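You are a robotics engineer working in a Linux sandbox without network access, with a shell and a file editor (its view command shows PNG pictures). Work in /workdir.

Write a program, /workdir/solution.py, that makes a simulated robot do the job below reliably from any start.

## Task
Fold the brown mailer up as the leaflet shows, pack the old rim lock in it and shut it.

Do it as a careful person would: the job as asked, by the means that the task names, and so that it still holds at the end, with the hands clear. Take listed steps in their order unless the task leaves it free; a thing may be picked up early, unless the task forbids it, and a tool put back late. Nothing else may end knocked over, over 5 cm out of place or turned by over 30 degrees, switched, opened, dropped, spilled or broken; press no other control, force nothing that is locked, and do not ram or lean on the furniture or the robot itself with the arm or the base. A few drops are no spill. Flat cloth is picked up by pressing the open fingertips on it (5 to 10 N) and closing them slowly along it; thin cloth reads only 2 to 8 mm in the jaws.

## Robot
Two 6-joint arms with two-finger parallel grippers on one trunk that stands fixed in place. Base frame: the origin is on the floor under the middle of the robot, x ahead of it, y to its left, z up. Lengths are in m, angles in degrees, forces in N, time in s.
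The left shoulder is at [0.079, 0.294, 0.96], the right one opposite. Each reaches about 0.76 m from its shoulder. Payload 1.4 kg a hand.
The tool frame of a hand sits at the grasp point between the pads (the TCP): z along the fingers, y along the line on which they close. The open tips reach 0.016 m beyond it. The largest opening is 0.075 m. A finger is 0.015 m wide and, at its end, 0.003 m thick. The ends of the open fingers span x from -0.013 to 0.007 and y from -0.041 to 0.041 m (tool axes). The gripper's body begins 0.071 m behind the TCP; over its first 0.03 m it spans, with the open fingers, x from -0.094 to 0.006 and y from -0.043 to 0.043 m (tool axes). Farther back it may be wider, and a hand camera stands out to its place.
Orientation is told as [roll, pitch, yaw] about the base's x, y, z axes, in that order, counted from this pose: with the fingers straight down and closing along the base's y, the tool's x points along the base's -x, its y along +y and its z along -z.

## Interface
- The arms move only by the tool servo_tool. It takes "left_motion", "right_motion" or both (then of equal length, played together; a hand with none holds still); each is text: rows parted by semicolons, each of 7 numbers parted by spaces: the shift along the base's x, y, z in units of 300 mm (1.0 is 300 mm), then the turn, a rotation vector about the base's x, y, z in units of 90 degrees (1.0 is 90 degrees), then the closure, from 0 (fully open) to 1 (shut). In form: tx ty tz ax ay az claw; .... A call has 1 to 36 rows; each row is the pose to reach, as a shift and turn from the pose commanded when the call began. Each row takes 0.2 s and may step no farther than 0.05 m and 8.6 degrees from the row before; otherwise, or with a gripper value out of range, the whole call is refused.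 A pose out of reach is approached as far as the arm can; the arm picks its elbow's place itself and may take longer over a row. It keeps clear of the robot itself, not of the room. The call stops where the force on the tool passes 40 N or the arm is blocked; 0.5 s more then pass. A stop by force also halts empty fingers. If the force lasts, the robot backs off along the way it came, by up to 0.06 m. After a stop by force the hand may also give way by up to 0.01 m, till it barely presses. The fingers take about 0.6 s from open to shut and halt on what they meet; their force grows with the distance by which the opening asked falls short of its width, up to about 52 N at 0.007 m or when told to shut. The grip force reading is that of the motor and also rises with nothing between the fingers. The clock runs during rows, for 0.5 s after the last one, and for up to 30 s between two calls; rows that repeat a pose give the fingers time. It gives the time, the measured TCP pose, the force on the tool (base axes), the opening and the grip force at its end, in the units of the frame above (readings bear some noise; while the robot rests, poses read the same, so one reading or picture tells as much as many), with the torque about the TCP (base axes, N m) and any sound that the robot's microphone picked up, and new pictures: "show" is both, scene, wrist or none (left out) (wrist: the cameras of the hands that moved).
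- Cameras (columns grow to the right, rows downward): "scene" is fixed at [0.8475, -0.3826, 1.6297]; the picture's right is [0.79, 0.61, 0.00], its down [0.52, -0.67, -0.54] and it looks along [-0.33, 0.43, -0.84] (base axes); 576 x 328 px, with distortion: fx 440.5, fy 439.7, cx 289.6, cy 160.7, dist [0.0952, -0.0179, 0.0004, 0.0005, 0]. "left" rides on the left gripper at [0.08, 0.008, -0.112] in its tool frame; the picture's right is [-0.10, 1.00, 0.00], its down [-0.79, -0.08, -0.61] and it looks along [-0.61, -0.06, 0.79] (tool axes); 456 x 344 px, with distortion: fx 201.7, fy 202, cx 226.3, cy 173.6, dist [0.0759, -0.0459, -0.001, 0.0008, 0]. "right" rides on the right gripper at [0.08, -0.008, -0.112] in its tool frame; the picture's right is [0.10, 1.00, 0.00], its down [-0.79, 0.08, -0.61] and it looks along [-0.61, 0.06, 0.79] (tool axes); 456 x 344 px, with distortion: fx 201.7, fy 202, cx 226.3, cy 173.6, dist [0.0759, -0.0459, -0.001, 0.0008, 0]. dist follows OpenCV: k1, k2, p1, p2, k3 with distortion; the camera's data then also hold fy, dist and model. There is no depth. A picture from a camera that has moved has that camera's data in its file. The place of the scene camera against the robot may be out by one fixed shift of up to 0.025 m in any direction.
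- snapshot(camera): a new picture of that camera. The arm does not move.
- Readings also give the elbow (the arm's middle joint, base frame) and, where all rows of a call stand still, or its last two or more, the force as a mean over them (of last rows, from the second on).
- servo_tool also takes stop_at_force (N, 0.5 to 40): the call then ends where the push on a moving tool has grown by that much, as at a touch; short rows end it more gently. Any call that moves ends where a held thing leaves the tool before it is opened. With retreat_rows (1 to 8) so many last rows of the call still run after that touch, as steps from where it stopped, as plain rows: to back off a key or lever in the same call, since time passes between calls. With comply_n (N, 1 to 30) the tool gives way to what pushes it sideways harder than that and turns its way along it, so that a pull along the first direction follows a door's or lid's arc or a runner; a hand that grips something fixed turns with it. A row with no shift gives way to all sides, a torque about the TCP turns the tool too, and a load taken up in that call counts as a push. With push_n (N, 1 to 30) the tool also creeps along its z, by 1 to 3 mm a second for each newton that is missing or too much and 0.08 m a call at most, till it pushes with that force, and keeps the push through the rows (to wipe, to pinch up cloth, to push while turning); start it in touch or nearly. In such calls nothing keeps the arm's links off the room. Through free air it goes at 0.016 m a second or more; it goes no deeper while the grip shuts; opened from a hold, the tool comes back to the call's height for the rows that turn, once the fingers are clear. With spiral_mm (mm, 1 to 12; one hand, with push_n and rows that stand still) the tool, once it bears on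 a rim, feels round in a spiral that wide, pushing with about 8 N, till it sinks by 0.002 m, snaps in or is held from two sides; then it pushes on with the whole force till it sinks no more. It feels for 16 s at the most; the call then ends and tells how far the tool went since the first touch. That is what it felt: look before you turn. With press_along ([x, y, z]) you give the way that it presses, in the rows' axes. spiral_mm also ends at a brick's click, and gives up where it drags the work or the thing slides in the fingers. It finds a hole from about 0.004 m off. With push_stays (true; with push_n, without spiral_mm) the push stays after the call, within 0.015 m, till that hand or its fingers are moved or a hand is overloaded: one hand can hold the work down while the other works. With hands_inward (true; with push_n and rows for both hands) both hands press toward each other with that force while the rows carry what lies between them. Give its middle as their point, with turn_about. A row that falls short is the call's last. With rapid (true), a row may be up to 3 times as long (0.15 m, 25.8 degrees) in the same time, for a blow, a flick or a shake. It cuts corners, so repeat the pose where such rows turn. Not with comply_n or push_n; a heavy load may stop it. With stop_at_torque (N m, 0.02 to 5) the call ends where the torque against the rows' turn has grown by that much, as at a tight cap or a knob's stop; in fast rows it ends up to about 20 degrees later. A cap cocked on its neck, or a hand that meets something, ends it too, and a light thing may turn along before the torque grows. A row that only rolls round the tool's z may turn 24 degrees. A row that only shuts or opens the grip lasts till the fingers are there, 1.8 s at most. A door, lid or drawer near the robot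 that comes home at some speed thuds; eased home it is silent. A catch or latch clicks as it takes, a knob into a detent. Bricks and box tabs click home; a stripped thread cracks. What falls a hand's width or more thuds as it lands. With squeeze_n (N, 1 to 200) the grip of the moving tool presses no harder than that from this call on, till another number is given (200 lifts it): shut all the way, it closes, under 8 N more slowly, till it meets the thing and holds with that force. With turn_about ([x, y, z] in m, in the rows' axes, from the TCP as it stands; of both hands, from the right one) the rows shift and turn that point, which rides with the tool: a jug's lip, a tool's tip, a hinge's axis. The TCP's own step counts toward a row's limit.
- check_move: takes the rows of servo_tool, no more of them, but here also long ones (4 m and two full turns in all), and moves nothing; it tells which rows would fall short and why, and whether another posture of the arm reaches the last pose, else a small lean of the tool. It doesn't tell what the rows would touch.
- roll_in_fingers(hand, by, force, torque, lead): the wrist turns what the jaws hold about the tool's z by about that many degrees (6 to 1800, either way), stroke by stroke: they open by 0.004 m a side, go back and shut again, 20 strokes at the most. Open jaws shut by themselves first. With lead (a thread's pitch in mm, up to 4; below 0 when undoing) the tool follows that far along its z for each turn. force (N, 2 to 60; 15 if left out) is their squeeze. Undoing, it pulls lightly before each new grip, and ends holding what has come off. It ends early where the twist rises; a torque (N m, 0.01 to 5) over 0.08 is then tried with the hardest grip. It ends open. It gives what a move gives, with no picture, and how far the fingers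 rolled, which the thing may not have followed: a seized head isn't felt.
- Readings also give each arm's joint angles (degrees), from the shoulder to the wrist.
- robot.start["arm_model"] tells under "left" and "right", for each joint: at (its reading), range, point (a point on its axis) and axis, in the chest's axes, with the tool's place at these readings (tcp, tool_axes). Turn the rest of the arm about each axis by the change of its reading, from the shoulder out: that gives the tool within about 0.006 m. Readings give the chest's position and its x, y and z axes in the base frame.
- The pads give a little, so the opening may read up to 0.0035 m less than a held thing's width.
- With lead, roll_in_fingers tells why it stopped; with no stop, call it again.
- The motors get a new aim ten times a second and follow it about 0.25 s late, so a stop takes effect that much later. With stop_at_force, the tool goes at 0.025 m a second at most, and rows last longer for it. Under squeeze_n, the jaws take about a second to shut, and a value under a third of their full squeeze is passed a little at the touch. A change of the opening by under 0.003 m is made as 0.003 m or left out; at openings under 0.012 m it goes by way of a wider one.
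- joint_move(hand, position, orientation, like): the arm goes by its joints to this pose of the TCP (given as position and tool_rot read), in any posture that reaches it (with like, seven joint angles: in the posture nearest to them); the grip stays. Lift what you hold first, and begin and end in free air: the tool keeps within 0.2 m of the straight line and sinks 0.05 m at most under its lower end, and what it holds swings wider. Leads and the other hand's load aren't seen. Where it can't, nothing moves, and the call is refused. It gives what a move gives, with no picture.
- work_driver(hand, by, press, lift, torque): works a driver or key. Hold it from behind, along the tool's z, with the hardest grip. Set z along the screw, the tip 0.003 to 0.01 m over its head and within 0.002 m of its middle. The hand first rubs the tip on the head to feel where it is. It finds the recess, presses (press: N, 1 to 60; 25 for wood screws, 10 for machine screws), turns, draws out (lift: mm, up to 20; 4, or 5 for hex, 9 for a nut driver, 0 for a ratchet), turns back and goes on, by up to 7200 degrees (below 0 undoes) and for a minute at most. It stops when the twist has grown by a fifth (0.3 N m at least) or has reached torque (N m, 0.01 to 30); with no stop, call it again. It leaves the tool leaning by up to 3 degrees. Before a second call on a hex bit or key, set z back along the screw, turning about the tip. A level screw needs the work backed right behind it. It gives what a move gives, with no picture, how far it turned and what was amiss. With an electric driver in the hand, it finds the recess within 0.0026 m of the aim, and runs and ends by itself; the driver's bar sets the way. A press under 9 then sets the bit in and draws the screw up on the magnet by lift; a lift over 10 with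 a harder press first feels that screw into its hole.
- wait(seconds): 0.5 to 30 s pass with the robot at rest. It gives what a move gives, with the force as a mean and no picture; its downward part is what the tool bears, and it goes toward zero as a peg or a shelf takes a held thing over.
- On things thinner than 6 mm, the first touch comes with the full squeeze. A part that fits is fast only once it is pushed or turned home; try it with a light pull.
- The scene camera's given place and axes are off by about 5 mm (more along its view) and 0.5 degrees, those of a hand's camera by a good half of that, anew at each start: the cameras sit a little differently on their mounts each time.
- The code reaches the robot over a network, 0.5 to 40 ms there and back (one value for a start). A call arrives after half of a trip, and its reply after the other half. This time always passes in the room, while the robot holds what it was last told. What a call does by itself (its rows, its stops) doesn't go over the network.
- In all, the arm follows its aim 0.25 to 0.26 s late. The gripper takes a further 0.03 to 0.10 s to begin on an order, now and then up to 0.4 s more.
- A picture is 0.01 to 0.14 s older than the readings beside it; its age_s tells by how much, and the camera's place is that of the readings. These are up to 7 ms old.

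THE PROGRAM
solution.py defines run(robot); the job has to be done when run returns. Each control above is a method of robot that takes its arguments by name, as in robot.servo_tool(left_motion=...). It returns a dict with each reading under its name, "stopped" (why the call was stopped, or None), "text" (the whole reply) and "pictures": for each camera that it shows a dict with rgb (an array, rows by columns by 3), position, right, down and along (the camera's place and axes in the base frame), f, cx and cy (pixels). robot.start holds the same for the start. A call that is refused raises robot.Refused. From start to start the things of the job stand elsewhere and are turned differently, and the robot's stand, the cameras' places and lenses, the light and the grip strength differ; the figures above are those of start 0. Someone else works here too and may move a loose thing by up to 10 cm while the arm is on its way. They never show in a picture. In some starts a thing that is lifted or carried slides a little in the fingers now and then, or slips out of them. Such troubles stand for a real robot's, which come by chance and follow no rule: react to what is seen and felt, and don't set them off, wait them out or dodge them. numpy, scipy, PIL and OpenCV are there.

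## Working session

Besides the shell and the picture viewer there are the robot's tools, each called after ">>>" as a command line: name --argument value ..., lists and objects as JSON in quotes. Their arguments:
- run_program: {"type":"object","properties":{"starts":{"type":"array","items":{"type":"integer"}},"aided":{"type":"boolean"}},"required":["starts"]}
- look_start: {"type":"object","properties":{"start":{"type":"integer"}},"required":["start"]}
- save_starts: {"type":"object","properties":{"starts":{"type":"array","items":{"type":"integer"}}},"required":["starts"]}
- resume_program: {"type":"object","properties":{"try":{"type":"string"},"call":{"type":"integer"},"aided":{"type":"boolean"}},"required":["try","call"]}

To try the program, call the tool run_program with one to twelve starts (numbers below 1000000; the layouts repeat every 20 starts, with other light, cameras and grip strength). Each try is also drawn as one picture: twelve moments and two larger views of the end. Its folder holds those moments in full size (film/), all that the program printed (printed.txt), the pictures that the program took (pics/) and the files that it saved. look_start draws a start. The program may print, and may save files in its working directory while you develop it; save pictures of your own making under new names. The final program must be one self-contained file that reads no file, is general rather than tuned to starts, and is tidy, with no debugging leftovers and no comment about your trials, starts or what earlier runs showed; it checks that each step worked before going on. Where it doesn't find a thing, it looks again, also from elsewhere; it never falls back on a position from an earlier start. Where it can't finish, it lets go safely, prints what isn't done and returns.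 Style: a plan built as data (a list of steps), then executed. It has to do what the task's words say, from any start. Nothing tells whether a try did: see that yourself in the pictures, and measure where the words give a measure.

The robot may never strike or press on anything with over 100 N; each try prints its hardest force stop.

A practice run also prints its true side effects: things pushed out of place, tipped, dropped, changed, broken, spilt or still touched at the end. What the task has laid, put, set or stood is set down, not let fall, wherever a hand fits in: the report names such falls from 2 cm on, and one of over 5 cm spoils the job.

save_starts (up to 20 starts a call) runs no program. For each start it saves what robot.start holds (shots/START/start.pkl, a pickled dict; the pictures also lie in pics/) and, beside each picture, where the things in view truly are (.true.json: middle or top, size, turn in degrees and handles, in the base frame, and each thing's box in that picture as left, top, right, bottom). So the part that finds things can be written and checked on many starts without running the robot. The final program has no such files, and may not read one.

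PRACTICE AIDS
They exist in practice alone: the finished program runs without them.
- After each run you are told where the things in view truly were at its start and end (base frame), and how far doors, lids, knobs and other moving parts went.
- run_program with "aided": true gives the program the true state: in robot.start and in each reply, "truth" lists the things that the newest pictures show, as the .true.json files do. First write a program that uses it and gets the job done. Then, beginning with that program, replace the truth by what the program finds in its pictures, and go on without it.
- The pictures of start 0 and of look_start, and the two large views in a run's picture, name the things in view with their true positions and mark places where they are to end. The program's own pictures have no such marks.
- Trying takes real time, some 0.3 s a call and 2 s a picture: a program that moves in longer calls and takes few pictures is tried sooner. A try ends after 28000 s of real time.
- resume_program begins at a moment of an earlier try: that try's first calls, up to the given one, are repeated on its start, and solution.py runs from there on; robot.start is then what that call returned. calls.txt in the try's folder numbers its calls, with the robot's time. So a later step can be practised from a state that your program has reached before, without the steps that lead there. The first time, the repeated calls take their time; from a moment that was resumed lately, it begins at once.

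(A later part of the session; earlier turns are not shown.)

```bash
cd /workdir && cat src/job.py src/dbg.py
```

```text
# ---------------------------------------------------------------- the job

FRICTION = 0.4
POLE = Block((0, 0, 0), 0.07, 0.07, 1.0)
HOME = {arm: Way((270, 380 * side, 260), DOWN, gap=OPEN) for arm, side in SIDE.items()}


class Step:
    """A line of the plan. Steps of one stage may come in any order.

    One hand does one of the `work` options while the other does one of the `hold` options. `leaves` gives the
    angles at which creases should then rest; the step is done once the first of them is seen to reach `least`."""

    def __init__(self, stage, name, play=None, shape=None, work=(), hold=(), least=0, leaves=None):
        self.stage, self.name, self.play, self.shape, self.work, self.hold = stage, name, play, shape, work, hold
        self.least, self.leaves = least, leaves or {}

    def is_done(self, job):
        return job.mailer[next(iter(self.leaves))] >= self.least and not job.repeat.get(self)

    def rank(self, job, poses):
        return job.planner().rank(self.work, self.hold, poses)


class Survey(Step):
    """The step that finds everything."""

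    def is_done(self, job):
        return job.surveyed


class Clear(Step):
    """The step that makes room to work."""

    def is_done(self, job):
        return not job.crowded


class Fetch(Step):
    """The step that drags the lock to where a hand can take it."""

    def is_done(self, job):
        return job.packed or job.lock_reach(job.lock.pose[None])[0] >= ENOUGH

    def rank(self, job, poses):
        return job.planner(lock=False).rank_drag(self.work, job.lock.pose, job.lock_goal(), poses, job.mailer.own_cloud())


class Pack(Step):
    """The step that takes the lock with one of the `hold` options and sets it down with one of the `work` options."""

    def is_done(self, job):
        return job.packed

    def rank(self, job, poses):
        return job.planner(lock=False).rank_transfer(self.hold, job.lock.pose, self.work, poses, job.mailer.own_cloud())


class Job:
    def __init__(self, robot):
        self.robot, self.arms = robot, Arms(robot)
        self.eyes = Eyes(self.arms)
        self.mailer, self.lock, self.leaflet = Thing(blank()), Thing(LOCK, side=90, top=90), Thing(LEAFLET, face=63)
        self.edge, self.surveyed, self.crowded, self.packed = np.array([1.0, 0, 0]), False, None, False
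        self.frame, self.sprung, self.repeat, self.busy = {}, {}, {}, set()

    def planner(self, lock=True):
        blocks = [POLE, Block(self.leaflet.pose, *LEAFLET_SIZE), Block(self.lock.pose, *LOCK_SIZE)]
        return Planner(self.edge, blocks if lock and not self.packed else blocks[:2])

    # looking

    def survey(self):
        """Finds everything, then looks at the flat blank from several sides to learn how the arms are out of true."""
        views = [self.eyes.view(camera) for camera in CAMERAS]
        self.mailer.pose = search(views, 'brown', self.mailer, (0.42, 0.1, 0), (0.26, 0.42, 175), 0.025)[0]
        self.eyes.fit(views, self.mailer, self.doubt(30), rough=views)
        if max(cover(views, 'brown', self.mailer), default=0) < 0.8:
            raise Trouble('the mailer is not in sight')
        self.map_table(views)
        earlier = {arm: [self.arms.aim[arm].joints(arm)] for arm in SIDE}
        for _ in range(4):
            for arm in SIDE:
                self.perch(arm, unlike=earlier[arm])
                earlier[arm].append(self.arms.aim[arm].joints(arm))
            views += self.look(learn=True)
        for view in views:
            view.stand = view.corrected(self.eyes.errors[CAMERAS.index(view.camera)])
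        self.map_table(views[3:])
        self.surveyed = True

    def map_table(self, views):
        self.edge = table_edge(views, self.mailer.pose)
        along = np.degrees(np.arctan2(self.edge[1], self.edge[0])) - 90
        self.leaflet.pose = search(views, 'white', self.leaflet, (*self.mailer.pose[:2] + 0.35 * self.edge[:2], along),
                                   (0.35, 0.35, 45), 0.025, lambda poses: self.planner().inside(poses) > 300,
                                   self.mailer.shown())[0]
        self.spot_lock(views, (0.5, 0.05, 0), (0.33, 0.55, 85))

    def spot_lock(self, views, centre, spans):
        def on_table(poses):
            return (np.abs(self.planner().inside(poses) - 300) < 290) & (poses[:, 0] > 0.2)
        before, screens = self.lock.pose, self.leaflet.shown() + self.mailer.shown()[1:]
        self.lock.pose, score = search(views, 'iron', self.lock, centre, spans, 0.012, on_table, screens)
        if score > 0.18 and max(cover(views, 'iron', self.lock, screens), default=0) > 0.3:
            return True
        self.lock.pose = before
        return False

    def find_lock(self):
        """Looks for the lock where it was, then all over the table and from other places."""
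        for spot in (None, self.lock.pose[:2], self.mailer.pose[:2], (0.55, -0.15), (0.55, 0.15), (0.45, 0.4)):
            cameras = CAMERAS
            if spot is not None:
                cameras = 'scene', 'left' if spot[1] > 0 else 'right'
                self.perch(cameras[1], np.array([*spot, TABLE]))
            views = [self.eyes.view(camera) for camera in cameras]
            if self.spot_lock(views, self.lock.pose, (0.12, 0.12, 85)) or self.spot_lock(views, (0.5, 0.05, 0), (0.33, 0.55, 85)):
                return
        raise Trouble('the lock is not in sight')

    def doubt(self, shift=10):
        """How far each part of the mailer's state may be off. Creases that are set flat or square count as sure."""
        return np.r_[shift, shift, shift / 2.5, np.where(np.abs((self.mailer.state[3:] + 45) % 90 - 45) < 0.01, 0.001, 5)]

    def middle(self):
        return self.mailer.cloud().mean(0)

    def look(self, watch=(), cameras=CAMERAS, learn=False, spans=(0.12, 0.12, 45)):
        """Brings the mailer's pose, and the angles of the creases to watch, up to date."""
        views, mailer = [self.eyes.view(camera) for camera in cameras], self.mailer
        maps = [(view, view.evidence(self.edge, self.leaflet, self.middle())) for view in views]
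        usual, tries = mailer.state.copy(), []
        for pose in (mailer.pose, search(views, 'brown', mailer, mailer.pose, spans, 0.02)[0]):
            mailer.state = usual.copy()
            mailer.pose = pose
            self.eyes.fit(views, mailer, self.doubt(), rough=views if learn else ())
            for name in [*watch] * 2:
                scan(maps, mailer, name, range(0, 30, 3) if name == 'base' else range(-60, 125, 6))
            tries.append((agreement(maps, mailer) - 1500 * len(tries), mailer.state, [view.play for view in views]))
        _, mailer.state, plays = max(tries, key=lambda entry: entry[0])
        for view, play in zip(views, plays):
            view.play = play
        self.eyes.fit(views, mailer, self.doubt(), rough=views if learn else (), learn=learn)
        if np.median(cover(views, 'brown', mailer) or [1]) < 0.65:
            mailer.state = usual
            raise Trouble('the mailer is not where it was')
        return views

    # moving

    def route(self, arm, end, laden=False):
        """Waypoints through free air to this one, round whatever is in the way, and the least room along them."""
        other, card = self.arms.aim[OTHER[arm]], self.mailer.cloud()
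        if laden:
            card = (card + lattice((-35, 35), (-35, 35), (0, 0), count=2)[::2, None]).reshape(-1, 3)
        planner = self.planner(lock=not laden)
        path, least = planner.route(arm, self.arms.aim[arm].joints(arm), end.joints(arm), (other.tcp, other.axes), card)
        return [end.holding(*forward(arm, q)[:2]) for q in path[2:-1:2]] + [end], least

    def travel(self, arm, end, laden=False, first=True):
        """Takes a hand to a waypoint. If the way is tight, the other hand goes home first, unless it holds on."""
        ways, least = self.route(arm, end, laden)
        if least < 5 and first and OTHER[arm] not in self.busy:
            with contextlib.suppress(Trouble):
                self.travel(OTHER[arm], HOME[OTHER[arm]], first=False)
            ways, least = self.route(arm, end, laden)
        if least < -8:
            raise Trouble(f'no free way for the {arm} hand')
        self.arms.go({arm: ways}, step=45, swing=8, laden=laden)
        self.arms.settle(arm)

    def perch(self, arm, target=None, avoid=(), unlike=()):
        """Takes a hand out of the way, to where its camera sees the mailer or another target."""
        others, target = stack([self.arms.aim[OTHER[arm]], *avoid]), self.middle() if target is None else target
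        scene = np.array(self.robot.start['pictures']['scene']['position'])
        q, score = self.planner().perches(arm, target, others, self.mailer.cloud(), scene)
        if len(unlike):
            score += np.linalg.norm((q[:, None] - unlike) * (1, 1, 1, 1, 1.5, 0.7), axis=-1).min(1) / 2
        else:
            score -= np.abs(q - self.arms.aim[arm].joints(arm)).max(1) / 6
        self.travel(arm, HOME[arm].holding(*forward(arm, q[score.argmax()])[:2]) if len(q) else HOME[arm])

    def make_way(self, arm, ways):
        """Sends the other hand elsewhere if this one would come near it."""
        other = self.arms.aim[OTHER[arm]]
        if not self.busy and arms_apart(*(stack(ways), (other.tcp, other.axes))[::SIDE[arm]]).min() < 55:
            self.perch(OTHER[arm], avoid=ways[::max(len(ways) // 5, 1)] + ways[-1:])

    def approach(self, arm, way):
        """Goes to a waypoint near the mailer, and takes the mailer's pose from there as this hand's frame."""
        before = self.mailer.pose
        self.travel(arm, way.on(before))
        self.look()
        self.frame[arm] = self.mailer.pose
        if math.dist(before[:2], self.mailer.pose[:2]) > 0.03 or abs(wrap(before[2] - self.mailer.pose[2])) > 12:
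            raise Trouble('the mailer has moved')

    def do(self, paths, **options):
        """Runs through waypoints given in each hand's frame. Tells the miss at the last one that insists."""
        return self.arms.track({arm: [way.on(self.frame[arm]) for way in ([ways] if isinstance(ways, Way) else ways)]
                                for arm, ways in paths.items()}, **options)

    def take(self, arm, option, then=()):
        """Presses on the mailer or pinches a wall of it."""
        above, near, at, firm = option.ways
        self.make_way(arm, [way.on(self.mailer.pose) for way in option.ways] + list(then))
        self.approach(arm, above)
        self.do({arm: near}, step=20)
        if near.gap > at.gap:
            self.do({arm: at.but(gap=near.gap)}, step=10)
            if not 0.8 < self.arms.grip(arm, 0, 40) < 7:
                raise Trouble('the fingers missed the card')
        self.do({arm: [at, firm]}, step=8)
        self.busy.add(arm)
        self.sprung = {name: self.mailer[name] for name in option.keeps}
        self.mailer.bend(option.keeps)

    def release(self, options):
        """Lets go of what these options hold, and takes the hands away."""
        self.arms.go({arm: self.arms.where(arm) for arm in options})
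        for arm, option in options.items():
            if option.ways[1].gap:
                self.arms.grip(arm, option.ways[1].gap)
        self.do({arm: option.ways[1::-1] for arm, option in options.items()})
        self.mailer.bend(self.sprung)
        self.sprung, self.busy = {}, set()
        for arm in options:
            self.perch(arm)

    def drag(self, ways, route, load=0.0):
        """Takes each hand's waypoint along a route of poses, pushing on against the table's friction."""
        paths = {}
        for arm, way in ways.items():
            path, drag = [way.on(pose) for pose in (self.frame[arm], *route)], FRICTION * (load - way.push[2])
            pushes = [way.push + drag * unit(b.at - a.at) for a, b in zip(path, path[1:])]
            paths[arm] = [each.but(push=push) for each, push in zip(path, pushes + pushes[-1:])]
            self.frame[arm] = route[-1]
        self.arms.go(paths, step=15 if drag else 25, lead=0.07)
        for arm in paths if drag else ():
            self.arms.track({arm: [paths[arm][-1].but(insist=3)]}, within=4, lead=0.08)

    def carry(self, options, route, end):
        """Slides the mailer along a route; empty and held by a wall, it is lifted a little."""
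        ways = {arm: option.ways[-1] for arm, option in options.items()}
        for arm, option in options.items():
            self.take(arm, option, [ways[arm].on(pose) for pose in route])
        self.drag({arm: way.by(0, 0, 0 if way.push.any() or self.packed else 4) for arm, way in ways.items()},
                  route, LOCK_WEIGHT * self.packed)
        self.mailer.pose = end
        self.release(options)
        self.look(['base'] if 8 < self.mailer['back'] < 45 else [])

    def let_go(self):
        """Sets down what is carried, opens the hands and draws them clear."""
        self.mailer.bend(self.sprung)
        self.sprung, self.busy = {}, set()
        for arm in SIDE:
            self.arms.relax(arm)
            way, width = self.arms.aim[arm], self.arms.width(arm)
            with contextlib.suppress(Trouble):
                if width - way.gap > 40:
                    way = way.but(at=(*way.at[:2], 6))
                    self.arms.go({arm: way}, step=10, stop_at_force=12)
            with contextlib.suppress(Trouble):
                if way.at[2] < 200:
                    self.arms.go({arm: self.arms.where(arm)})
                    self.arms.grip(arm, min(width + 25 * (width > 0.8), OPEN))
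                    back = self.arms.aim[arm].by(*way.axes[:, 2] * -30)
                    self.arms.go({arm: [back, back.by(0, 0, 60)]}, step=15)
        for arm in SIDE:
            with contextlib.suppress(Trouble):
                self.perch(arm, unlike=[self.arms.aim[arm].joints(arm)][self.surveyed:])

    # choosing where to work

    def lock_reach(self, poses):
        return np.max([self.planner(lock=False).margins(arm, LOCK_GRASPS, poses) for arm in SIDE], (0, 1))

    def lock_goal(self):
        """The nearest place where a hand can take the lock, if possible by a way that is clear of the mailer."""
        pose, (c, s) = self.lock.pose, cs(np.arange(0, 360, 15))
        shifts = np.concatenate([far * np.column_stack([c, s, 0 * c]) for far in np.arange(0.04, 0.3, 0.03)])
        spots = np.insert(np.linspace(pose, pose + shifts, 5)[1:, :, :2], 2, TABLE, -1)
        clear = np.clip(1000 * cKDTree(self.mailer.cloud()).query(spots)[0].min(0) - 75, -5, 0)
        score = np.minimum(self.lock_reach(pose + shifts), 35) + np.minimum(self.planner().inside(spots).min(0) - 70, 0)
        return pose + shifts[np.argmax(score + clear - 100 * np.linalg.norm(shifts, axis=1))]

    def station(self, steps):
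        """Slides the mailer till a step of the first stage is within reach. Gives it, its arm and its options."""
        first = [step for step in steps if step.stage == steps[0].stage]
        for carries in range(10):
            rank, step = max(((step.rank(self, self.mailer.pose[None])[0], step) for step in first), key=lambda pair: pair[0][0])
< truncated lines 296-398 >
...lf.arms.width(arm) < 45:
            raise Trouble('the lock did not come down where it should')
        self.arms.grip(arm, put.ways[-1].gap)
        self.do({arm: put.ways[0]}, step=20)
        self.lock.pose = pose

    def set_aside(self):
        """Puts the lock down far from where it lies and from the mailer."""
        self.find_lock()
        poses = self.lock.pose + lattice((-240, 240), (-240, 240), (-60000, 60000), count=13)
        poses = poses[bare([self.eyes.view(camera) for camera in CAMERAS], poses)]
        arm, grasp, pose = self.planner(lock=False).aside(LOCK_GRASPS, self.lock.pose, poses, self.mailer.cloud())
        if arm:
            self.lift_lock(arm, grasp, [way.on(pose) for way in grasp.ways])
            self.travel(arm, loaded(grasp.ways[0]).on(pose), laden=True)
            self.lower_lock(arm, grasp, pose)
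            self.find_lock()
            self.perch(arm)
        self.crowded = False

    def pack(self, step, arm, put, grasp):
        """Lifts the lock by its sides and sets it down on the floor of the tray."""
        self.lift_lock(arm, grasp, [way.on(self.mailer.pose) for way in put.ways])
        self.travel(arm, loaded(put.ways[0]).on(self.mailer.pose), laden=True)
        self.look()
        self.lower_lock(arm, put, self.mailer.pose)
        self.check_lock()
        self.perch(arm)
        self.look()

    def check_lock(self):
        self.find_lock()
        u, v, _ = spin(2, -self.mailer.pose[2]) @ (self.lock.state[:3] - self.mailer.state[:3])
        self.packed = abs(u) < 45 and abs(v) < 30

    def reach_lock(self, arm, ways, then=()):
        """Goes to the first waypoint over the lock, and takes the lock's pose from there as this hand's frame."""
        before = self.lock.pose
        self.make_way(arm, [way.on(before) for way in ways] + list(then))
        self.travel(arm, lifted(ways[0], 30).on(before))
        if not self.spot_lock([self.eyes.view(arm)], before, (0.03, 0.03, 20)):
            raise Trouble('the lock has moved')
        self.frame[arm] = self.lock.pose

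    def fetch(self, step, arm, work, _):
        """Drags the lock a little nearer with a fingertip."""
        leg = LEG * unit(self.lock_goal() - self.lock.pose)
        self.reach_lock(arm, work.ways)
        self.do({arm: work.ways}, step=10)
        self.drag({arm: work.ways[-1]}, [self.lock.pose + leg], LOCK_WEIGHT)
        self.lock.pose = self.lock.pose + leg
        self.release({arm: work})

    def kink(self, step, arm, work, _):
        """Folds the tuck flap, taking it where it stands if an earlier try has left it bent."""
        lid, tuck = (self.mailer['lid'], self.mailer['tuck']) if self.mailer['lid'] + self.mailer['tuck'] > 15 else (0, 0)
        start = [way.about(on_lid(0, 0, 0, 0), (min(tuck, 70 - lid), 0, 0)).about((0, BACK, 49.5), (lid, 0, 0))
                 for way in work.ways[:2]]
        self.make_way(arm, [way.on(self.mailer.pose) for way in start + work.ways])
        self.approach(arm, start[0])
        self.do({arm: start[1]}, step=15)
        if not 0.8 < self.arms.grip(arm, 0) < 7:
            raise Trouble('the fingers missed the tuck flap')
        self.do({arm: work.ways[3:-2]}, step=10)
        self.arms.grip(arm, work.ways[-2].gap)
        self.do({arm: work.ways[-1]}, step=15)
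        self.finish(step, arm)

    def shut(self, step, arm, work, _):
        self.make_way(arm, [way.on(self.mailer.pose) for way in work.ways])
        self.approach(arm, work.ways[0])
        for way in work.ways[1:8]:
            self.do({arm: way}, step=12)
        if self.do({arm: work.ways[8:-5]}, step=12) > 10:
            raise Trouble('the lid did not follow')
        for way in work.ways[-5:]:
            self.do({arm: way}, step=12, dwell=2)
        self.finish(step, arm)

    # the plan

    def pending(self, plan):
        return [step for step in plan if not step.is_done(self)]

    def work_off(self, plan):
        """Does the first step that is not done, again and again, till none is left or one keeps failing."""
        tries = collections.Counter()
        while steps := self.pending(plan):
            tries[steps[0], len(steps)] += 1
            if tries[steps[0], len(steps)] > (9 if isinstance(steps[0], Fetch) else 5):
                return
            try:
                self.attempt(plan, steps, tries[steps[0], len(steps)] > 1)
            except Trouble as trouble:
                print(f'{steps[0].name}: {trouble}')
                self.let_go()

    def attempt(self, plan, steps, again):
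        """Does one step, after a new look if it is a second try or the lock's turn."""
        if not steps[0].work:
            return steps[0].play(self)
        if again:
            self.look([name for step in steps if step.stage == steps[0].stage for name in step.leaves], spans=(0.2, 0.2, 80))
        if not steps[0].leaves:
            self.check_lock()
        if steps := self.pending(plan):
            step, arm, work, hold = self.station(steps)
            step.play(self, step, arm, work, hold)


SLIDES, TOWS, HIGH_TOWS = slides(), tows(15, FRONT - 5), tows(31, FRONT)
NUDGES = [pin(Way((0, 0, 20), hand(toward + camera, lean, toward)), 10, lean / 20) for toward in range(0, 360, 30)
          for camera, lean in ((180, 20), (90, 20), (270, 20), (180, 40), (90, 40), (270, 40), (90, 55), (270, 55))]
SWAYS = list(itertools.product((15, 5, 25, 35, 45), FLIPS))
LOCK_GRASPS = [lock_grasp(flip, sway) for sway, flip in SWAYS]

PLAN = [
    Survey(0, 'find the mailer, the lock and the leaflet', Job.survey),
    Clear(0, 'set the lock aside if it is in the way', Job.set_aside),
    Step(1, 'break the back crease', Job.fold, WHOLE, break_back_crease((40, -40)), press((30, -30), 64, 8, 270, (20, 0, 40)),
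         7, {'back': 15, 'base': 0}),
    Step(2, 'raise the front wall', Job.fold, WHOLE, raise_front_wall((40, -40)), press((30, -30), 16, 18, 270, (20, 0, 40)),
         45, {'front': 64, 'base': 8}),
    Step(3, 'raise the back wall', Job.fold, WHOLE, back_wall((30, -30)), press((30, -30), -18, 14, 90, (35,)),
         65, {'back': 89, 'base': 0, 'lid': -21, 'left back ear': -42, 'right back ear': -42}),
    *(Step(4, f'fold the {half} {end} ear in', Job.fold, WALLED, ear(side), front_grips(side),
           60, {f'{half} {end} ear': 90})
      for end, ear in (('back', back_ear), ('front', front_ear)) for half, side in HALVES.items()),
    *(Step(5, f'roll the {half} side wall over', Job.roll, WALLED, side_wall(side), tipping_grips(side),
           72, dict.fromkeys((f'{half} outer', f'{half} top', f'{half} inner', 'front', 'back'), 90))
      for half, side in HALVES.items()),
    Fetch(6, 'bring the lock within reach', Job.fetch, TRAY, NUDGES),
    Pack(7, 'pack the lock', Job.pack, TRAY, [lock_grasp(flip, sway, (0, 3, 3), 64) for sway, flip in SWAYS], LOCK_GRASPS),
    *(Step(8, f'fold the {half} wing in', Job.fold, TRAY, wing(side), lid_pinch((-25 * side, -45 * side)),
           72, {f'{half} wing': 91, 'lid': -9})
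      for half, side in HALVES.items()),
    Step(9, 'fold the tuck flap', Job.kink, TRAY, kink_tuck(), (), 48, {'tuck': 62, 'lid': -10}),
    Step(10, 'shut the lid', Job.shut, TRAY, shut_lid(), (), 83, {'lid': 91, 'tuck': 88}),
]


def run(robot):
    job = Job(robot)
    job.work_off(PLAN)
    undone = [step.name for step in job.pending(PLAN)]
    print('Not done: ' + ', '.join(undone) if undone else 'The lock is packed and the mailer is shut.')


import pickle, os, time, traceback
TN={'front':'front wall','back':'back wall','lid':'lid','tuck':'tuck flap'}
for sd in SIDE: TN.update({sd+' '+a:sd+' '+b for a,b in (('front ear','front ear'),('back ear','back ear'),('outer','outer wall'),('top','wall top'),('inner','inner wall'),('wing','lid wing'))})
AB={k:({'base':'tilt'}.get(k,k[:2]) if ' ' not in k else ''.join(w[0] for w in k.split())) for k in list(TN)+['base']}
class Spy:
    def __init__(s,robot,n=0): s.r=robot; s.n=n; s.start=robot.start; s.Refused=robot.Refused; s.T={}; s.t=0; s.note(robot.start)
    def note(s,r):
        s.now={t['name'].replace('brown mailer ',''):t for t in r.get('truth',[])}; s.T.update(s.now); s.t=r.get('time',s.t)
    def __getattr__(s,name):
        def f(**k):
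            s.n+=1; r=getattr(s.r,name)(**k); s.note(r); return r
        return f
def fv(x): return '('+' '.join('%.0f'%y for y in np.round(x)+0)+')'
def out(*a,f='out.txt'): print(*a,file=open(f,'a'))
def patch(J):
    R=J.robot; A=J.arms; J.log=[]
    def tp():
        m=R.T.get('brown mailer'); return np.array([*m['centre'][:2],m['yaw']]) if m else J.mailer.pose
    def ta():
        a={k:R.now[n]['now'] for k,n in TN.items() if n in R.now and 'now' in R.now[n]}
        if 'brown mailer' in R.now: a['base']=R.now['brown mailer'].get('tilt',0)
        return a
    def both_out(*a): out(*a); out(*a,f='trace.txt')
    J.out=both_out; prev={}
    send=A.send
    def send2(o,l,k):
        try: return send(o,l,k)
        finally:
            p=tp(); M=spin(2,-p[2]); c=np.array([*p[:2]*1000,0]); a=ta(); ch={k:v for k,v in a.items() if abs(v-prev.get(k,0))>=2}; prev.update(ch)
            s='  %d t%.0f box%s'%(R.n,R.t,fv(p*[1000,1000,1]))
            for h in o:
                w=A.where(h); s+=' |%s%s e%s w%.0f'%(h[0],fv(M@(w.at-c)),fv(M@(w.at-A.aim[h].at)),A.width(h))
            lk=R.now.get('old rim lock')
            if lk and math.dist(lk['centre'],prev.get('lk',(0,0,0)))>.004: prev['lk']=lk['centre']; both_out('    %d lock at'%R.n,fv(np.array(lk['centre'])*1000),lk['yaw'])
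            s+=' '+' '.join('%s=%.0f'%(AB[k],v) for k,v in ch.items()); out(s,f='trace.txt')
            for line in A.last['text'].split('\n'):
                if 'heard' in line or 'stopped' in line: both_out('    %d'%R.n,line[:90])
                elif 'out of reach' in line: both_out('    %d'%R.n,line.replace('hand out of reach, approached as far as the arm can','')[:90],*[fv(A.last[h+'_joint angles']) for h in SIDE])
    A.send=send2
    go=A.go
    def go2(paths,**k):
        paths={h:[w] if isinstance(w,Way) else list(w) for h,w in paths.items()}
        if not FINE or k.get('step',30)>20: return go(paths,**k)
        for i in range(max(map(len,paths.values()))): go({h:w[min(i,len(w)-1)] for h,w in paths.items()},**k)
    A.go=go2
    def wrap_(name,after):
        fn=getattr(J,name)
        def g(*a,**k):
            r=fn(*a,**k); after(r,*a,**k); return r
        setattr(J,name,g)
    view=J.eyes.view; seen=[]
    def view2(c):
        v=view(c); v.call=R.n; seen.append(v); return v
    J.eyes.view=view2
    def shot(views,tag):
        ims=[]
        for v in views:
            im=np.clip((v.picture['rgb']/255.)**.8*255,0,255).astype(np.uint8); im[v.hidden>0]=im[v.hidden>0]*[.8,.8,.8]+[0,0,30]
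            for t,c in zip((J.mailer,J.lock,J.leaflet),((0,255,0),(0,255,255),(255,0,255))):
                for f in t.shown():
                    p=v.project(f)
                    if np.isfinite(p).all(): cv2.polylines(im,[(16*p.clip(-9999,9999)).astype(np.int32)],True,c,1,cv2.LINE_AA,4)
            ims.append(cv2.copyMakeBorder(im,0,344-im.shape[0],0,0,0))
        os.makedirs('looks',exist_ok=True); cv2.imwrite('looks/%04d%s.jpg'%(R.n,tag),np.hstack(ims)[...,::-1])
    look=J.look
    def look2(*a,**k):
        rec=dict(before=J.mailer.state.copy(),errors=J.eyes.errors.copy(),sureness=J.eyes.sureness.copy(),a=[list(x) for x in a],k=k,last={k:v for k,v in A.last.items() if k not in('pictures','text')},edge=J.edge,leaflet=J.leaflet.state.copy(),lock=J.lock.state.copy()); del seen[:]
        try: return look(*a,**k)
        finally:
            p=tp(); e=J.mailer.pose-p; an=ta(); rec.update(after=J.mailer.state.copy(),calls=[(v.camera,v.call) for v in seen],true=p,angles=an); J.log.append(rec); shot(seen,'')
            bad=' '.join('%s %.0f/%.0f'%(AB[k],J.mailer[k],v) for k,v in an.items() if abs(J.mailer[k]-v)>8)
            err=np.r_[(spin(2,-p[2])@e)[:2]*1000,wrap(e[2])]; line='   look %d err%s cov%.2f %s'%(R.n,fv(err),np.median(cover(seen,'brown',J.mailer) or [1]),bad)
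            (both_out if bad or abs(err).max()>4.5 else lambda x:out(x,f='trace.txt'))(line)
    J.look=look2
    def lock_err(r,views,*a):
        t=R.T.get('old rim lock'); shot(views[-3:],'L')
        both_out('   lock %d %s cov%.2f'%(R.n,r,max(cover(views,'iron',J.lock,J.leaflet.shown()+J.mailer.shown()[1:]),default=0)),fv(np.r_[(J.lock.pose[:2]-t['centre'][:2])*1000,(J.lock.pose[2]-t['yaw']+90)%180-90]) if t else '')
    wrap_('spot_lock',lock_err); wrap_('stroke',lambda r,*a:out('   stroke miss %.0f'%r,f='trace.txt'))
    wrap_('carry',lambda r,o,route,end:both_out(' carried %s %d to%s miss%s'%('+'.join(h+fv(x.ways[-1].at) for h,x in o.items()),len(route),fv(end*[1000,1000,1]),fv(np.r_[(tp()-end)[:2]*1000,wrap(tp()[2]-end[2])]))))
    wrap_('station',lambda r,steps:both_out(' > %s: %s m%.0f opt %d/%s'%(r[0].name,r[1],r[0].rank(J,J.mailer.pose[None])[0,1],r[0].work.index(r[2]),r[3] and r[0].hold.index(r[3]))))
    wrap_('survey',lambda r:both_out('survey t%.0f'%R.t,J.edge.round(3),J.leaflet.pose.round(2),'\n',J.eyes.errors.round(1).tolist()))
    att=J.attempt
    def att2(plan,steps,again):
        pickle.dump(dict(n=R.n,arms={k:getattr(A,k) for k in('offset','heading','command','clicks','adrift')},aim={h:a.__dict__ for h,a in A.aim.items()},eyes={k:getattr(J.eyes,k) for k in('errors','sureness','mounts')},things=[t.state for t in(J.mailer,J.lock,J.leaflet)],edge=J.edge,packed=J.packed,crowded=J.crowded,start=R.start,T=R.T),open('m%d.pkl'%R.n,'wb'))
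        both_out('MARK %d t%.0f stage %d'%(R.n,R.t,steps[0].stage)); pickle.dump(J.log,open('log.pkl','wb'))
        J.count=getattr(J,'count',0)+1
        if R.t>LIMIT or steps[0].stage>UPTO or J.count>COUNT: raise KeyboardInterrupt
        try: att(plan,steps,again)
        except Trouble as e: both_out('TROUBLE %d'%R.n,e); raise
    J.attempt=att2
def run(robot):
    spy=Spy(robot); d=None
    for f in STATES:
        x=pickle.load(open(f,'rb'))
        if np.allclose(x['start']['chest position'],robot.start['chest position'],atol=1) and len(STATES)==1: d=x
    if d: spy.start=dict(robot.start,pictures=d['start']['pictures']); spy.n=d['n']; spy.T={**d['T'],**spy.T}
    J=Job(spy); t0=time.time()
    if d:
        J.arms.__dict__.update(d['arms']); J.arms.aim={h:Way(**a) for h,a in d['aim'].items()}; J.eyes.__dict__.update(d['eyes']); J.edge=d['edge']; J.packed=d['packed']; J.crowded=d.get('crowded'); J.surveyed=True
        for t,st in zip((J.mailer,J.lock,J.leaflet),d['things']): t.state=st
    patch(J)
    try:
        J.work_off(PLAN)
    except Trouble as e: J.out('TROUBLE',e)
    except KeyboardInterrupt: pass
    except Exception: J.out('\n'.join(traceback.format_exc().split('\n')[-8:]))
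    pickle.dump(J.log,open('log.pkl','wb'))
    J.out('END t%.0f real%.0f'%(spy.t,time.time()-t0),[s.name for s in PLAN if not s.is_done(J)][:2])
```

```bash
cd /workdir && sed -n 292,402p src/job.py; cat src/card.py
```

```text
        """Slides the mailer till a step of the first stage is within reach. Gives it, its arm and its options."""
        first = [step for step in steps if step.stage == steps[0].stage]
        for carries in range(10):
            rank, step = max(((step.rank(self, self.mailer.pose[None])[0], step) for step in first), key=lambda pair: pair[0][0])
            if rank[1] >= min(ENOUGH, 14 - 2 * carries):
                side, i, j = rank[2:].astype(int)
                return step, list(SIDE)[side], step.work[i], step.hold[j] if step.hold else None
            self.carry(*self.trip(steps))
        raise Trouble('no place to work within reach')

    def trip(self, steps):
        """The first leg of a trip to where the first of the steps, and many of the next, are within reach."""
        if not self.packed:
            self.spot_lock([self.eyes.view(camera) for camera in CAMERAS], self.lock.pose, (0.12, 0.12, 85))
        planner, step, flat = self.planner(), steps[0], self.mailer['front'] < 45
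        grasps = SLIDES if flat else HIGH_TOWS if self.packed else TOWS
        poses, cost, first_leg = planner.trips(self.mailer.pose, step.shape, grasps, 90 if flat else 180)
        some = np.flatnonzero(np.isfinite(cost))
        ranks = step.rank(self, poses[some])
        score = 2 * ranks[:, 0] - cost[some] - 3 * planner.toll(poses[some], step.shape)
        going = reached = ranks[:, 1] > ENOUGH
        if not reached.any() and self.crowded is None and not self.packed:
            self.crowded = True
            raise Trouble('the lock may be in the way')
        if not (ranks[:, 1] > -5).any():
            raise Trouble('no place to work within reach')
        for before, later in zip(steps, steps[1:7]):
            going = reached if later.stage > before.stage else going
            within = going.copy()
            if going.any():
                within[going] = later.rank(self, poses[some[going]])[:, 1] > ENOUGH + 5
            score, reached = score + 12 * within, reached & within
        index, goal = some[score.argmax()], poses[some[score.argmax()]]
        if ranks[score.argmax(), 1] < ENOUGH + 6:
            near = goal + lattice(*[(-500 * size, 500 * size) for size in STEPS], count=5)
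            goal = near[np.argmax(2 * step.rank(self, near)[:, 0] - 3 * planner.toll(near, step.shape))]
        return first_leg(index, goal)

    # the steps

    def stroke(self, arm, ways, hold):
        """Runs through the waypoints while the holding hand, if it only presses, leans against their push."""
        firm = hold.ways[-1]
        share = np.array([0.6, 0.6, 0]) * (hold.ways[1].gap == firm.gap)
        return self.do({arm: ways, OTHER[arm]: [firm.but(push=firm.push - share * way.push) for way in ways]}, step=15)

    def fold(self, step, arm, work, hold):
        self.take(OTHER[arm], hold)
        self.approach(arm, work.ways[0])
        self.do({arm: work.ways[1]}, step=20)
        miss = self.stroke(arm, work.ways[2:], hold)
        if miss > 22:
            raise Trouble('the card did not give way')
        self.repeat[step] = miss > 7 and step not in self.repeat and any(way.stay for way in work.ways)
        self.finish(step, arm, hold)

    def finish(self, step, arm, hold=None, watch=True):
        """Takes the hands away, and sees how the creases have come to rest."""
        self.mailer.bend({name: angle for name, angle in step.leaves.items() if name not in self.sprung})
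        self.perch(arm)
        if hold:
            self.release({OTHER[arm]: hold})
        self.mailer.bend(step.leaves)
        self.look(step.leaves if watch else ())

    def roll(self, step, arm, work, hold):
        """Tips the mailer to get under a side flap, rolls the wall over, and presses it home."""
        other, firm, side = OTHER[arm], hold.ways[-1], np.sign(work.ways[0].at[0])
        self.take(other, hold)
        self.approach(arm, work.ways[0])
        if self.mailer[next(iter(step.leaves))] < 30:
            self.do({other: tipped(firm, side)})
            self.do({arm: work.ways[1:3]}, step=20)
            self.do({other: [tipped(firm, side, 2), firm]}, step=8)
            self.stroke(arm, work.ways[3:-1], hold)
        else:
            wide = work.ways[2].by(0, 0, 25).but(gap=62, finger=-work.ways[-2].finger)
            self.stroke(arm, [wide.by(30 * side, 0, 0), wide.by(-70 * side, 0, 0).but(push=(-3 * side, 0, 0), insist=4),
                              *work.ways[-4:-1]], hold)
        clicks, astride = self.arms.clicks, work.ways[-1].by(0, 0, 4)
        self.do({arm: astride})
        for squeeze in (6, 9, 12):
            self.arms.grip(arm, 0)
            wall, low = self.arms.where(arm).at[:2], astride.by(0, 0, -18).but(push=(0, 0, -3 - 1.2 * squeeze))
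            self.do({arm: astride.but(push=0.8 * low.push)}, dwell=3, squeeze_n=squeeze)
            self.do({arm: low}, step=3, dwell=3)
            self.do({arm: [low.slack().but(gap=14), astride.but(gap=18, insist=2)]}, dwell=2, squeeze_n=200)
            if self.arms.clicks > clicks:
                break
        top = astride.on(self.frame[arm]).but(at=(*wall - 3 * unit(wall - 1000 * self.frame[arm][:2]), 51))
        self.arms.go({arm: [top.but(gap=25).by(0, 0, 18), top.by(0, 0, 15)]}, dwell=3)
        self.arms.go({arm: [top, top.but(push=(0, 0, -10))]}, step=5, dwell=3)
        self.arms.go({arm: [top, top.by(0, 0, 40)]})
        self.finish(step, arm, hold, watch=self.arms.clicks == clicks)

    def lift_lock(self, arm, grasp, then):
        self.reach_lock(arm, grasp.ways, then)
        self.do({arm: grasp.ways}, step=20)
        if abs(self.arms.grip(arm, 0) - 1000 * LOCK_SIZE[1]) > 6:
            raise Trouble('the fingers missed the lock')
        self.do({arm: loaded(grasp.ways[0])}, step=20, laden=True)

    def lower_lock(self, arm, put, pose):
        self.frame[arm] = pose
        self.do({arm: loaded(put.ways[0]).but(insist=3)}, laden=True)
        self.do({arm: [*map(loaded, put.ways[1:]), put.ways[-1].but(gap=0)]}, step=10, laden=True)
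        if self.arms.where(arm).at[2] > 22 or self.arms.width(arm) < 45:
            raise Trouble('the lock did not come down where it should')
        self.arms.grip(arm, put.ways[-1].gap)
        self.do({arm: put.ways[0]}, step=20)
        self.lock.pose = pose


# ---------------------------------------------------------------- the things, in mm: u along the mailer, v toward its lid

CARD = 2.9
FRONT, BACK, END = -49.5, 49.5, 88.2
HALVES = {'left': -1, 'right': 1}


def both(*half):
    return list(half) + [(-u, v) for u, v in half[::-1]]


def blank():
    """Each panel's parent, a point on its crease, the crease's direction, and its outline when flat."""
    panels = {
        'base': (None, (0, BACK), (-1, 0), both((END, FRONT), (END, BACK))),
        'front': ('base', (0, FRONT), (-1, 0), both((85, FRONT), (85, -97), (10, -97), (7, -90), (2, -87))),
        'back': ('base', (0, BACK), (1, 0), both((85, BACK), (85, 97.6))),
        'lid': ('back', (0, 97.6), (1, 0), both((77, 97.6), (77, 193.1))),
        'tuck': ('lid', (0, 193.1), (1, 0), both((73, 193.1), (73, 216), (70, 226), (63, 233), (53, 236))),
    }
    ear = [(85, 52.5), (127, 52.5), (131, 56), (131, 80), (106, 95), (85, 96.5)]
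    for half, s in HALVES.items():
        for name, parent, u, corners in (
                ('front ear', 'front', 85, [(u, -v) for u, v in ear]),
                ('back ear', 'back', 85, ear),
                ('outer', 'base', END, [(END, -50.5), (136.4, -50.5), (136.4, 50.5), (END, 50.5)]),
                ('top', half + ' outer', 136.4, [(136.4, -47), (143, -47), (143, 47), (136.4, 47)]),
                ('inner', half + ' top', 143, [(143, -46.5), (190, -44.5), (190, -9), (193, -8), (193, 8), (190, 9),
                                               (190, 44.5), (143, 46.5)]),
                ('wing', 'lid', 77, [(77, 100), (86, 101.5), (96, 110), (106, 124), (116, 142), (116, 173), (77, 187)])):
            panels[f'{half} {name}'] = (parent, (s * u, 0), (0, -s), [(s * a, b) for a, b in corners])
    return panels


LOCK_SIZE, LOCK_WEIGHT, LEAFLET_SIZE = (0.105, 0.056, 0.02), 4.0, (0.43, 0.2, 0.27, 65)
LOCK = {'bottom': (None, (0, 0), (1, 0), both((52, -28), (52, 28))),
        'side': ('bottom', (0, 28), (1, 0), both((52, 28), (52, 46))),
        'top': ('side', (0, 46), (1, 0), both((52, 46), (52, 102)))}
LEAFLET = {'face': (None, (0, -96), (1, 0), both((210, -96), (210, 201)))}


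def rim(corners, step):
    """For points along an outline: the point, and 1 mm from it along the outline, outward and off the panel."""
    corners = np.column_stack([corners, np.zeros(len(corners))])
    sense, points = np.sign(cv2.contourArea(corners[:, :2].astype(np.float32), oriented=True)), []
    for a, b in zip(corners, np.roll(corners, -1, 0)):
        count, along = round(math.dist(a, b) / step), unit(b - a)
        points += [a + (b - a) * (k + 0.5) / count + [(0, 0, 0), along, sense * np.cross(along, (0, 0, 1)), (0, 0, 1)]
                   for k in range(count)]
    return np.array(points)


def spread(corners, step):
    """Points over a panel and along its outline, about `step` apart."""
    corners = np.array(corners, np.float32)
    ranges = [np.arange(low + step / 2, high, step) for low, high in zip(corners.min(0), corners.max(0))]
    points = [p for p in itertools.product(*ranges) if cv2.pointPolygonTest(corners, p, False) > 0]
    for a, b in zip(corners, np.roll(corners, -1, 0)):
        points += list(np.linspace(a, b, 1 + int(math.dist(a, b) / step), endpoint=False))
    return np.column_stack([points, np.zeros(len(points))])


class Thing:
    """Flat panels joined by creases. Its state is x and y in mm, the yaw, and the angle of each crease."""

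    def __init__(self, panels, **angles):
        self.panels, self.slot = panels, {name: k + 3 for k, name in enumerate(panels)}
        self.state = np.array([0, 0, 0] + [angles.get(name, 0) for name in panels], float)
        self.rims, self.dots, self.faces = ([make(panel[3], step) for panel in panels.values()]
                                            for make, step in ((rim, 8), (spread, 30), (spread, 999)))

    def __getitem__(self, name):
        return self.state[self.slot[name]]

    def __setitem__(self, name, angle):
        self.state[self.slot[name]] = angle

    def bend(self, angles):
        for name, angle in angles.items():
            self[name] = angle

    @property
    def pose(self):
        return self.state[:3] / (1000, 1000, 1)

    @pose.setter
    def pose(self, pose):
        self.state[:3] = np.multiply(pose, (1000, 1000, 1))

    def parts(self, points, state):
        """Points given panel by panel on the flat, as they lie in the base frame in this state."""
        turns = turn([np.multiply((*panel[2], 0), angle) for panel, angle in zip(self.panels.values(), state[3:])])
        frames, parts = {None: (spin(2, state[2]), np.array([*state[:2], 1000 * TABLE + CARD / 2]))}, []
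        for (name, (parent, point, _, _)), own, some in zip(self.panels.items(), turns, points):
            (m, shift), point = frames[parent], np.array([*point, 0.0])
            m, shift = frames[name] = m @ own, shift + m @ (point - own @ point)
            parts.append((some @ m.T + shift) / 1000)
        return parts

    def shown(self):
        return self.parts(self.faces, self.state)

    def cloud(self):
        return np.concatenate(self.parts(self.dots, self.state))

    def own_cloud(self):
        return np.concatenate(self.parts(self.dots, np.r_[0, 0, 0, self.state[3:]]))

    def pairs(self, inset, every=1):
        """Points just inside and just outside of each edge, in the thing's own frame."""
        points = np.concatenate(self.parts(self.rims, np.r_[0, 0, 0, self.state[3:]]))[::every]
        return points[:, :1] + (points[:, 2:3] - points[:, :1]) * [[-inset], [inset]]
```

```bash
cd /workdir && ls runs | tail -20; cat o.sh tr.sh; bash tr.sh 076_start0 589 700 | head -80
```

```text
066_start2
067_start0
067_start2
067_start3
067_start9
068_start3
069_start3
070_start3
071_start3
072_start0
072_start2
072_start3
072_start9
073_start0
073_start12
073_start3
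073_start9
074_start0
075_start0
076_start0
# short log of a run: o.sh NNN
for d in runs/$1*; do echo "== $d"; grep -v "^MARK\|^   lock .* True\|^ \[\[\|^survey\|^   look\|lock at" $d/out.txt | cut -c1-${2:-150} | sed 's/the commanded pose is now the measured one//; s/^ > //; s/^ carried/c/; s/ opt / /; s/^ *//; s/heard: //; s/fold the //; s/ in:/:/; s/roll the //; s/raise the //; s/ side wall over/ wall/; s/break the back //' | tr '\n' ';' | sed 's/;/; /g'; echo; done
# tr.sh run from to [grep]
awk -v a=$2 -v b=$3 '/^  [0-9]+ t/ && $1>=a && $1<=b' runs/$1*/trace.txt | grep -e "${4:-.}" | sed 's/ t[0-9]* box/ /; s/^  //' | awk '{b=$2 $3 $4; if(b==p){$2="";$3="";$4=""}; p=b; print}' | tr -s ' ' | cut -c1-150
590 (326 166 -110) |l(47 -43 88) e(0 0 -2) w75 fr=89 ba=91 li=-8 lo=89 lt=92 li=87 lw=89 ro=89 rt=92 ri=87 rw=87
594 |l(46 -44 29) e(0 -1 -2) w75 rfe=89
595 |l(46 -44 29) e(-1 -1 -2) w75
596 (325 166 -110) |l(46 -43 29) e(0 -1 -2) w3 
597 |l(46 -43 29) e(0 -1 -2) w3
598 |l(46 -43 29) e(0 -1 -2) w3
599 (326 166 -110) |l(47 -44 29) e(0 -1 -2) w3 
600 (332 150 -114) |l(47 -44 29) e(2 3 -2) w3 
601 (338 140 -119) |l(46 -44 29) e(0 3 -2) w3 
602 (345 127 -123) |l(46 -42 30) e(2 4 -1) w3 
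603 (355 112 -124) |l(46 -43 29) e(2 6 -2) w3 
604 |l(46 -43 29) e(2 6 -2) w3
605 |l(46 -43 29) e(2 6 -2) w3
606 |l(45 -44 29) e(2 5 -2) w3
607 |l(45 -44 29) e(2 5 -2) w3
608 |l(45 -44 29) e(2 5 -2) w3
609 |l(46 -44 29) e(0 1 0) w3
610 |l(47 -44 29) e(2 1 -1) w75
611 |l(44 -50 90) e(1 -1 0) w75
612 |l(-39 -74 263) e(-1 -1 1) w75
616 |l(-109 -113 208) e(-1 0 -1) w75
617 |r(0 57 209) e(1 1 -1) w75
621 |r(0 56 150) e(1 1 -5) w75
622 |r(0 57 150) e(1 2 -5) w2 li=-1
623 (356 111 -124) |r(0 67 149) e(2 -4 -5) w2 li=-6 tu=3
624 |r(0 72 148) e(1 -10 0) w2 li=-10 tu=33
625 (355 111 -123) |r(0 83 143) e(0 -2 2) w2 ba=89 li=-18 tu=80
626 (358 108 -123) |r(-1 73 142) e(0 -10 6) w2 li=19 tu=92 tilt=21
627 (361 106 -123) |r(-1 73 141) e(0 -6 5) w2 li=23 tilt=25
628 (362 106 -123) |r(-1 73 140) e(0 -5 5) w2 
629 |r(-1 73 140) e(0 -5 5) w2
630 (362 105 -123) |r(-2 73 140) e(0 -4 4) w2 tilt=27
631 |r(-2 73 140) e(0 -4 4) w2 li=26
632 (358 109 -123) |r(0 76 147) e(1 1 4) w2 li=6 tu=80 tilt=13
633 (356 110 -122) |r(2 62 152) e(1 0 3) w2 li=-0 tu=60 tilt=2
634 |r(1 62 151) e(1 0 2) w30 tu=52 tilt=0
635 |r(20 22 173) e(0 -1 -2) w30 li=4
636 |r(209 22 267) e(-1 -1 2) w75
640 |r(0 102 177) e(1 0 -2) w75
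644 |r(-1 90 130) e(-1 -2 1) w75 li=6 tu=55
645 |r(1 52 135) e(1 -4 -2) w75 li=8 tu=52
646 |r(0 27 130) e(1 1 -3) w75 li=20
647 |r(0 27 130) e(0 1 -3) w75 ba=91
648 (341 130 -122) |r(-1 40 153) e(-10 -9 20) w38 li=9 tu=41
649 |r(0 4 167) e(-8 -13 21) w38 tu=48
650 |r(0 2 162) e(-8 -14 26) w38 tu=54
651 (342 130 -122) |r(0 7 158) e(-9 -9 31) w38 tu=63
652 (348 134 -123) |r(-6 18 156) e(-22 1 37) w34 li=5 tu=71 tilt=2
653 (349 134 -123) |r(-8 24 153) e(-24 8 35) w34 ba=89 tu=76 tilt=5
654 |r(-9 24 153) e(-25 8 34) w34
655 |r(-9 23 153) e(-25 7 34) w34
656 |r(-9 24 152) e(-25 8 34) w34
657 (348 134 -123) |r(-13 0 149) e(-28 -7 39) w34 li=12 tu=70 tilt=0
658 |r(-11 1 148) e(-27 -7 38) w34
659 |r(-12 0 148) e(-27 -7 38) w34
660 |r(-11 1 148) e(-27 -7 38) w34
661 (349 134 -123) |r(-11 0 148) e(-27 -7 38) w34 
662 |r(-12 -23 137) e(-28 -22 36) w34 li=26 tu=64
663 |r(-12 -23 136) e(-28 -22 35) w34
664 |r(-12 -23 135) e(-28 -22 35) w34
665 |r(-12 -23 135) e(-28 -22 35) w34
666 |r(-12 -23 135) e(-28 -22 35) w34
667 (404 94 -131) |r(18 -92 86) e(-5 -18 0) w33 li=48 tu=68
668 (486 22 -155) |r(123 -130 49) e(28 28 -38) w33 li=20 tu=52
669 |r(111 -141 57) e(16 17 -29) w33
670 |r(100 -151 70) e(5 8 -16) w33
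671 |r(101 -152 70) e(6 6 -16) w33
672 |r(107 -158 60) e(9 4 -12) w33
673 |r(103 -160 62) e(5 3 -10) w33
674 |r(102 -160 63) e(4 2 -9) w33
675 |r(102 -160 63) e(4 3 -8) w33
676 |r(102 -160 63) e(4 3 -9) w33
677 |r(103 -161 50) e(4 3 -6) w33
678 |r(100 -164 53) e(0 0 -2) w33
679 |r(102 -139 53) e(17 3 -18) w47
680 |r(109 -135 36) e(22 9 -24) w55
681 |r(120 -128 16) e(33 17 -35) w55
682 |r(90 -145 74) e(3 1 -2) w55
683 |r(89 -146 129) e(2 -1 -2) w55
684 |r(209 -42 203) e(0 1 2) w75
```

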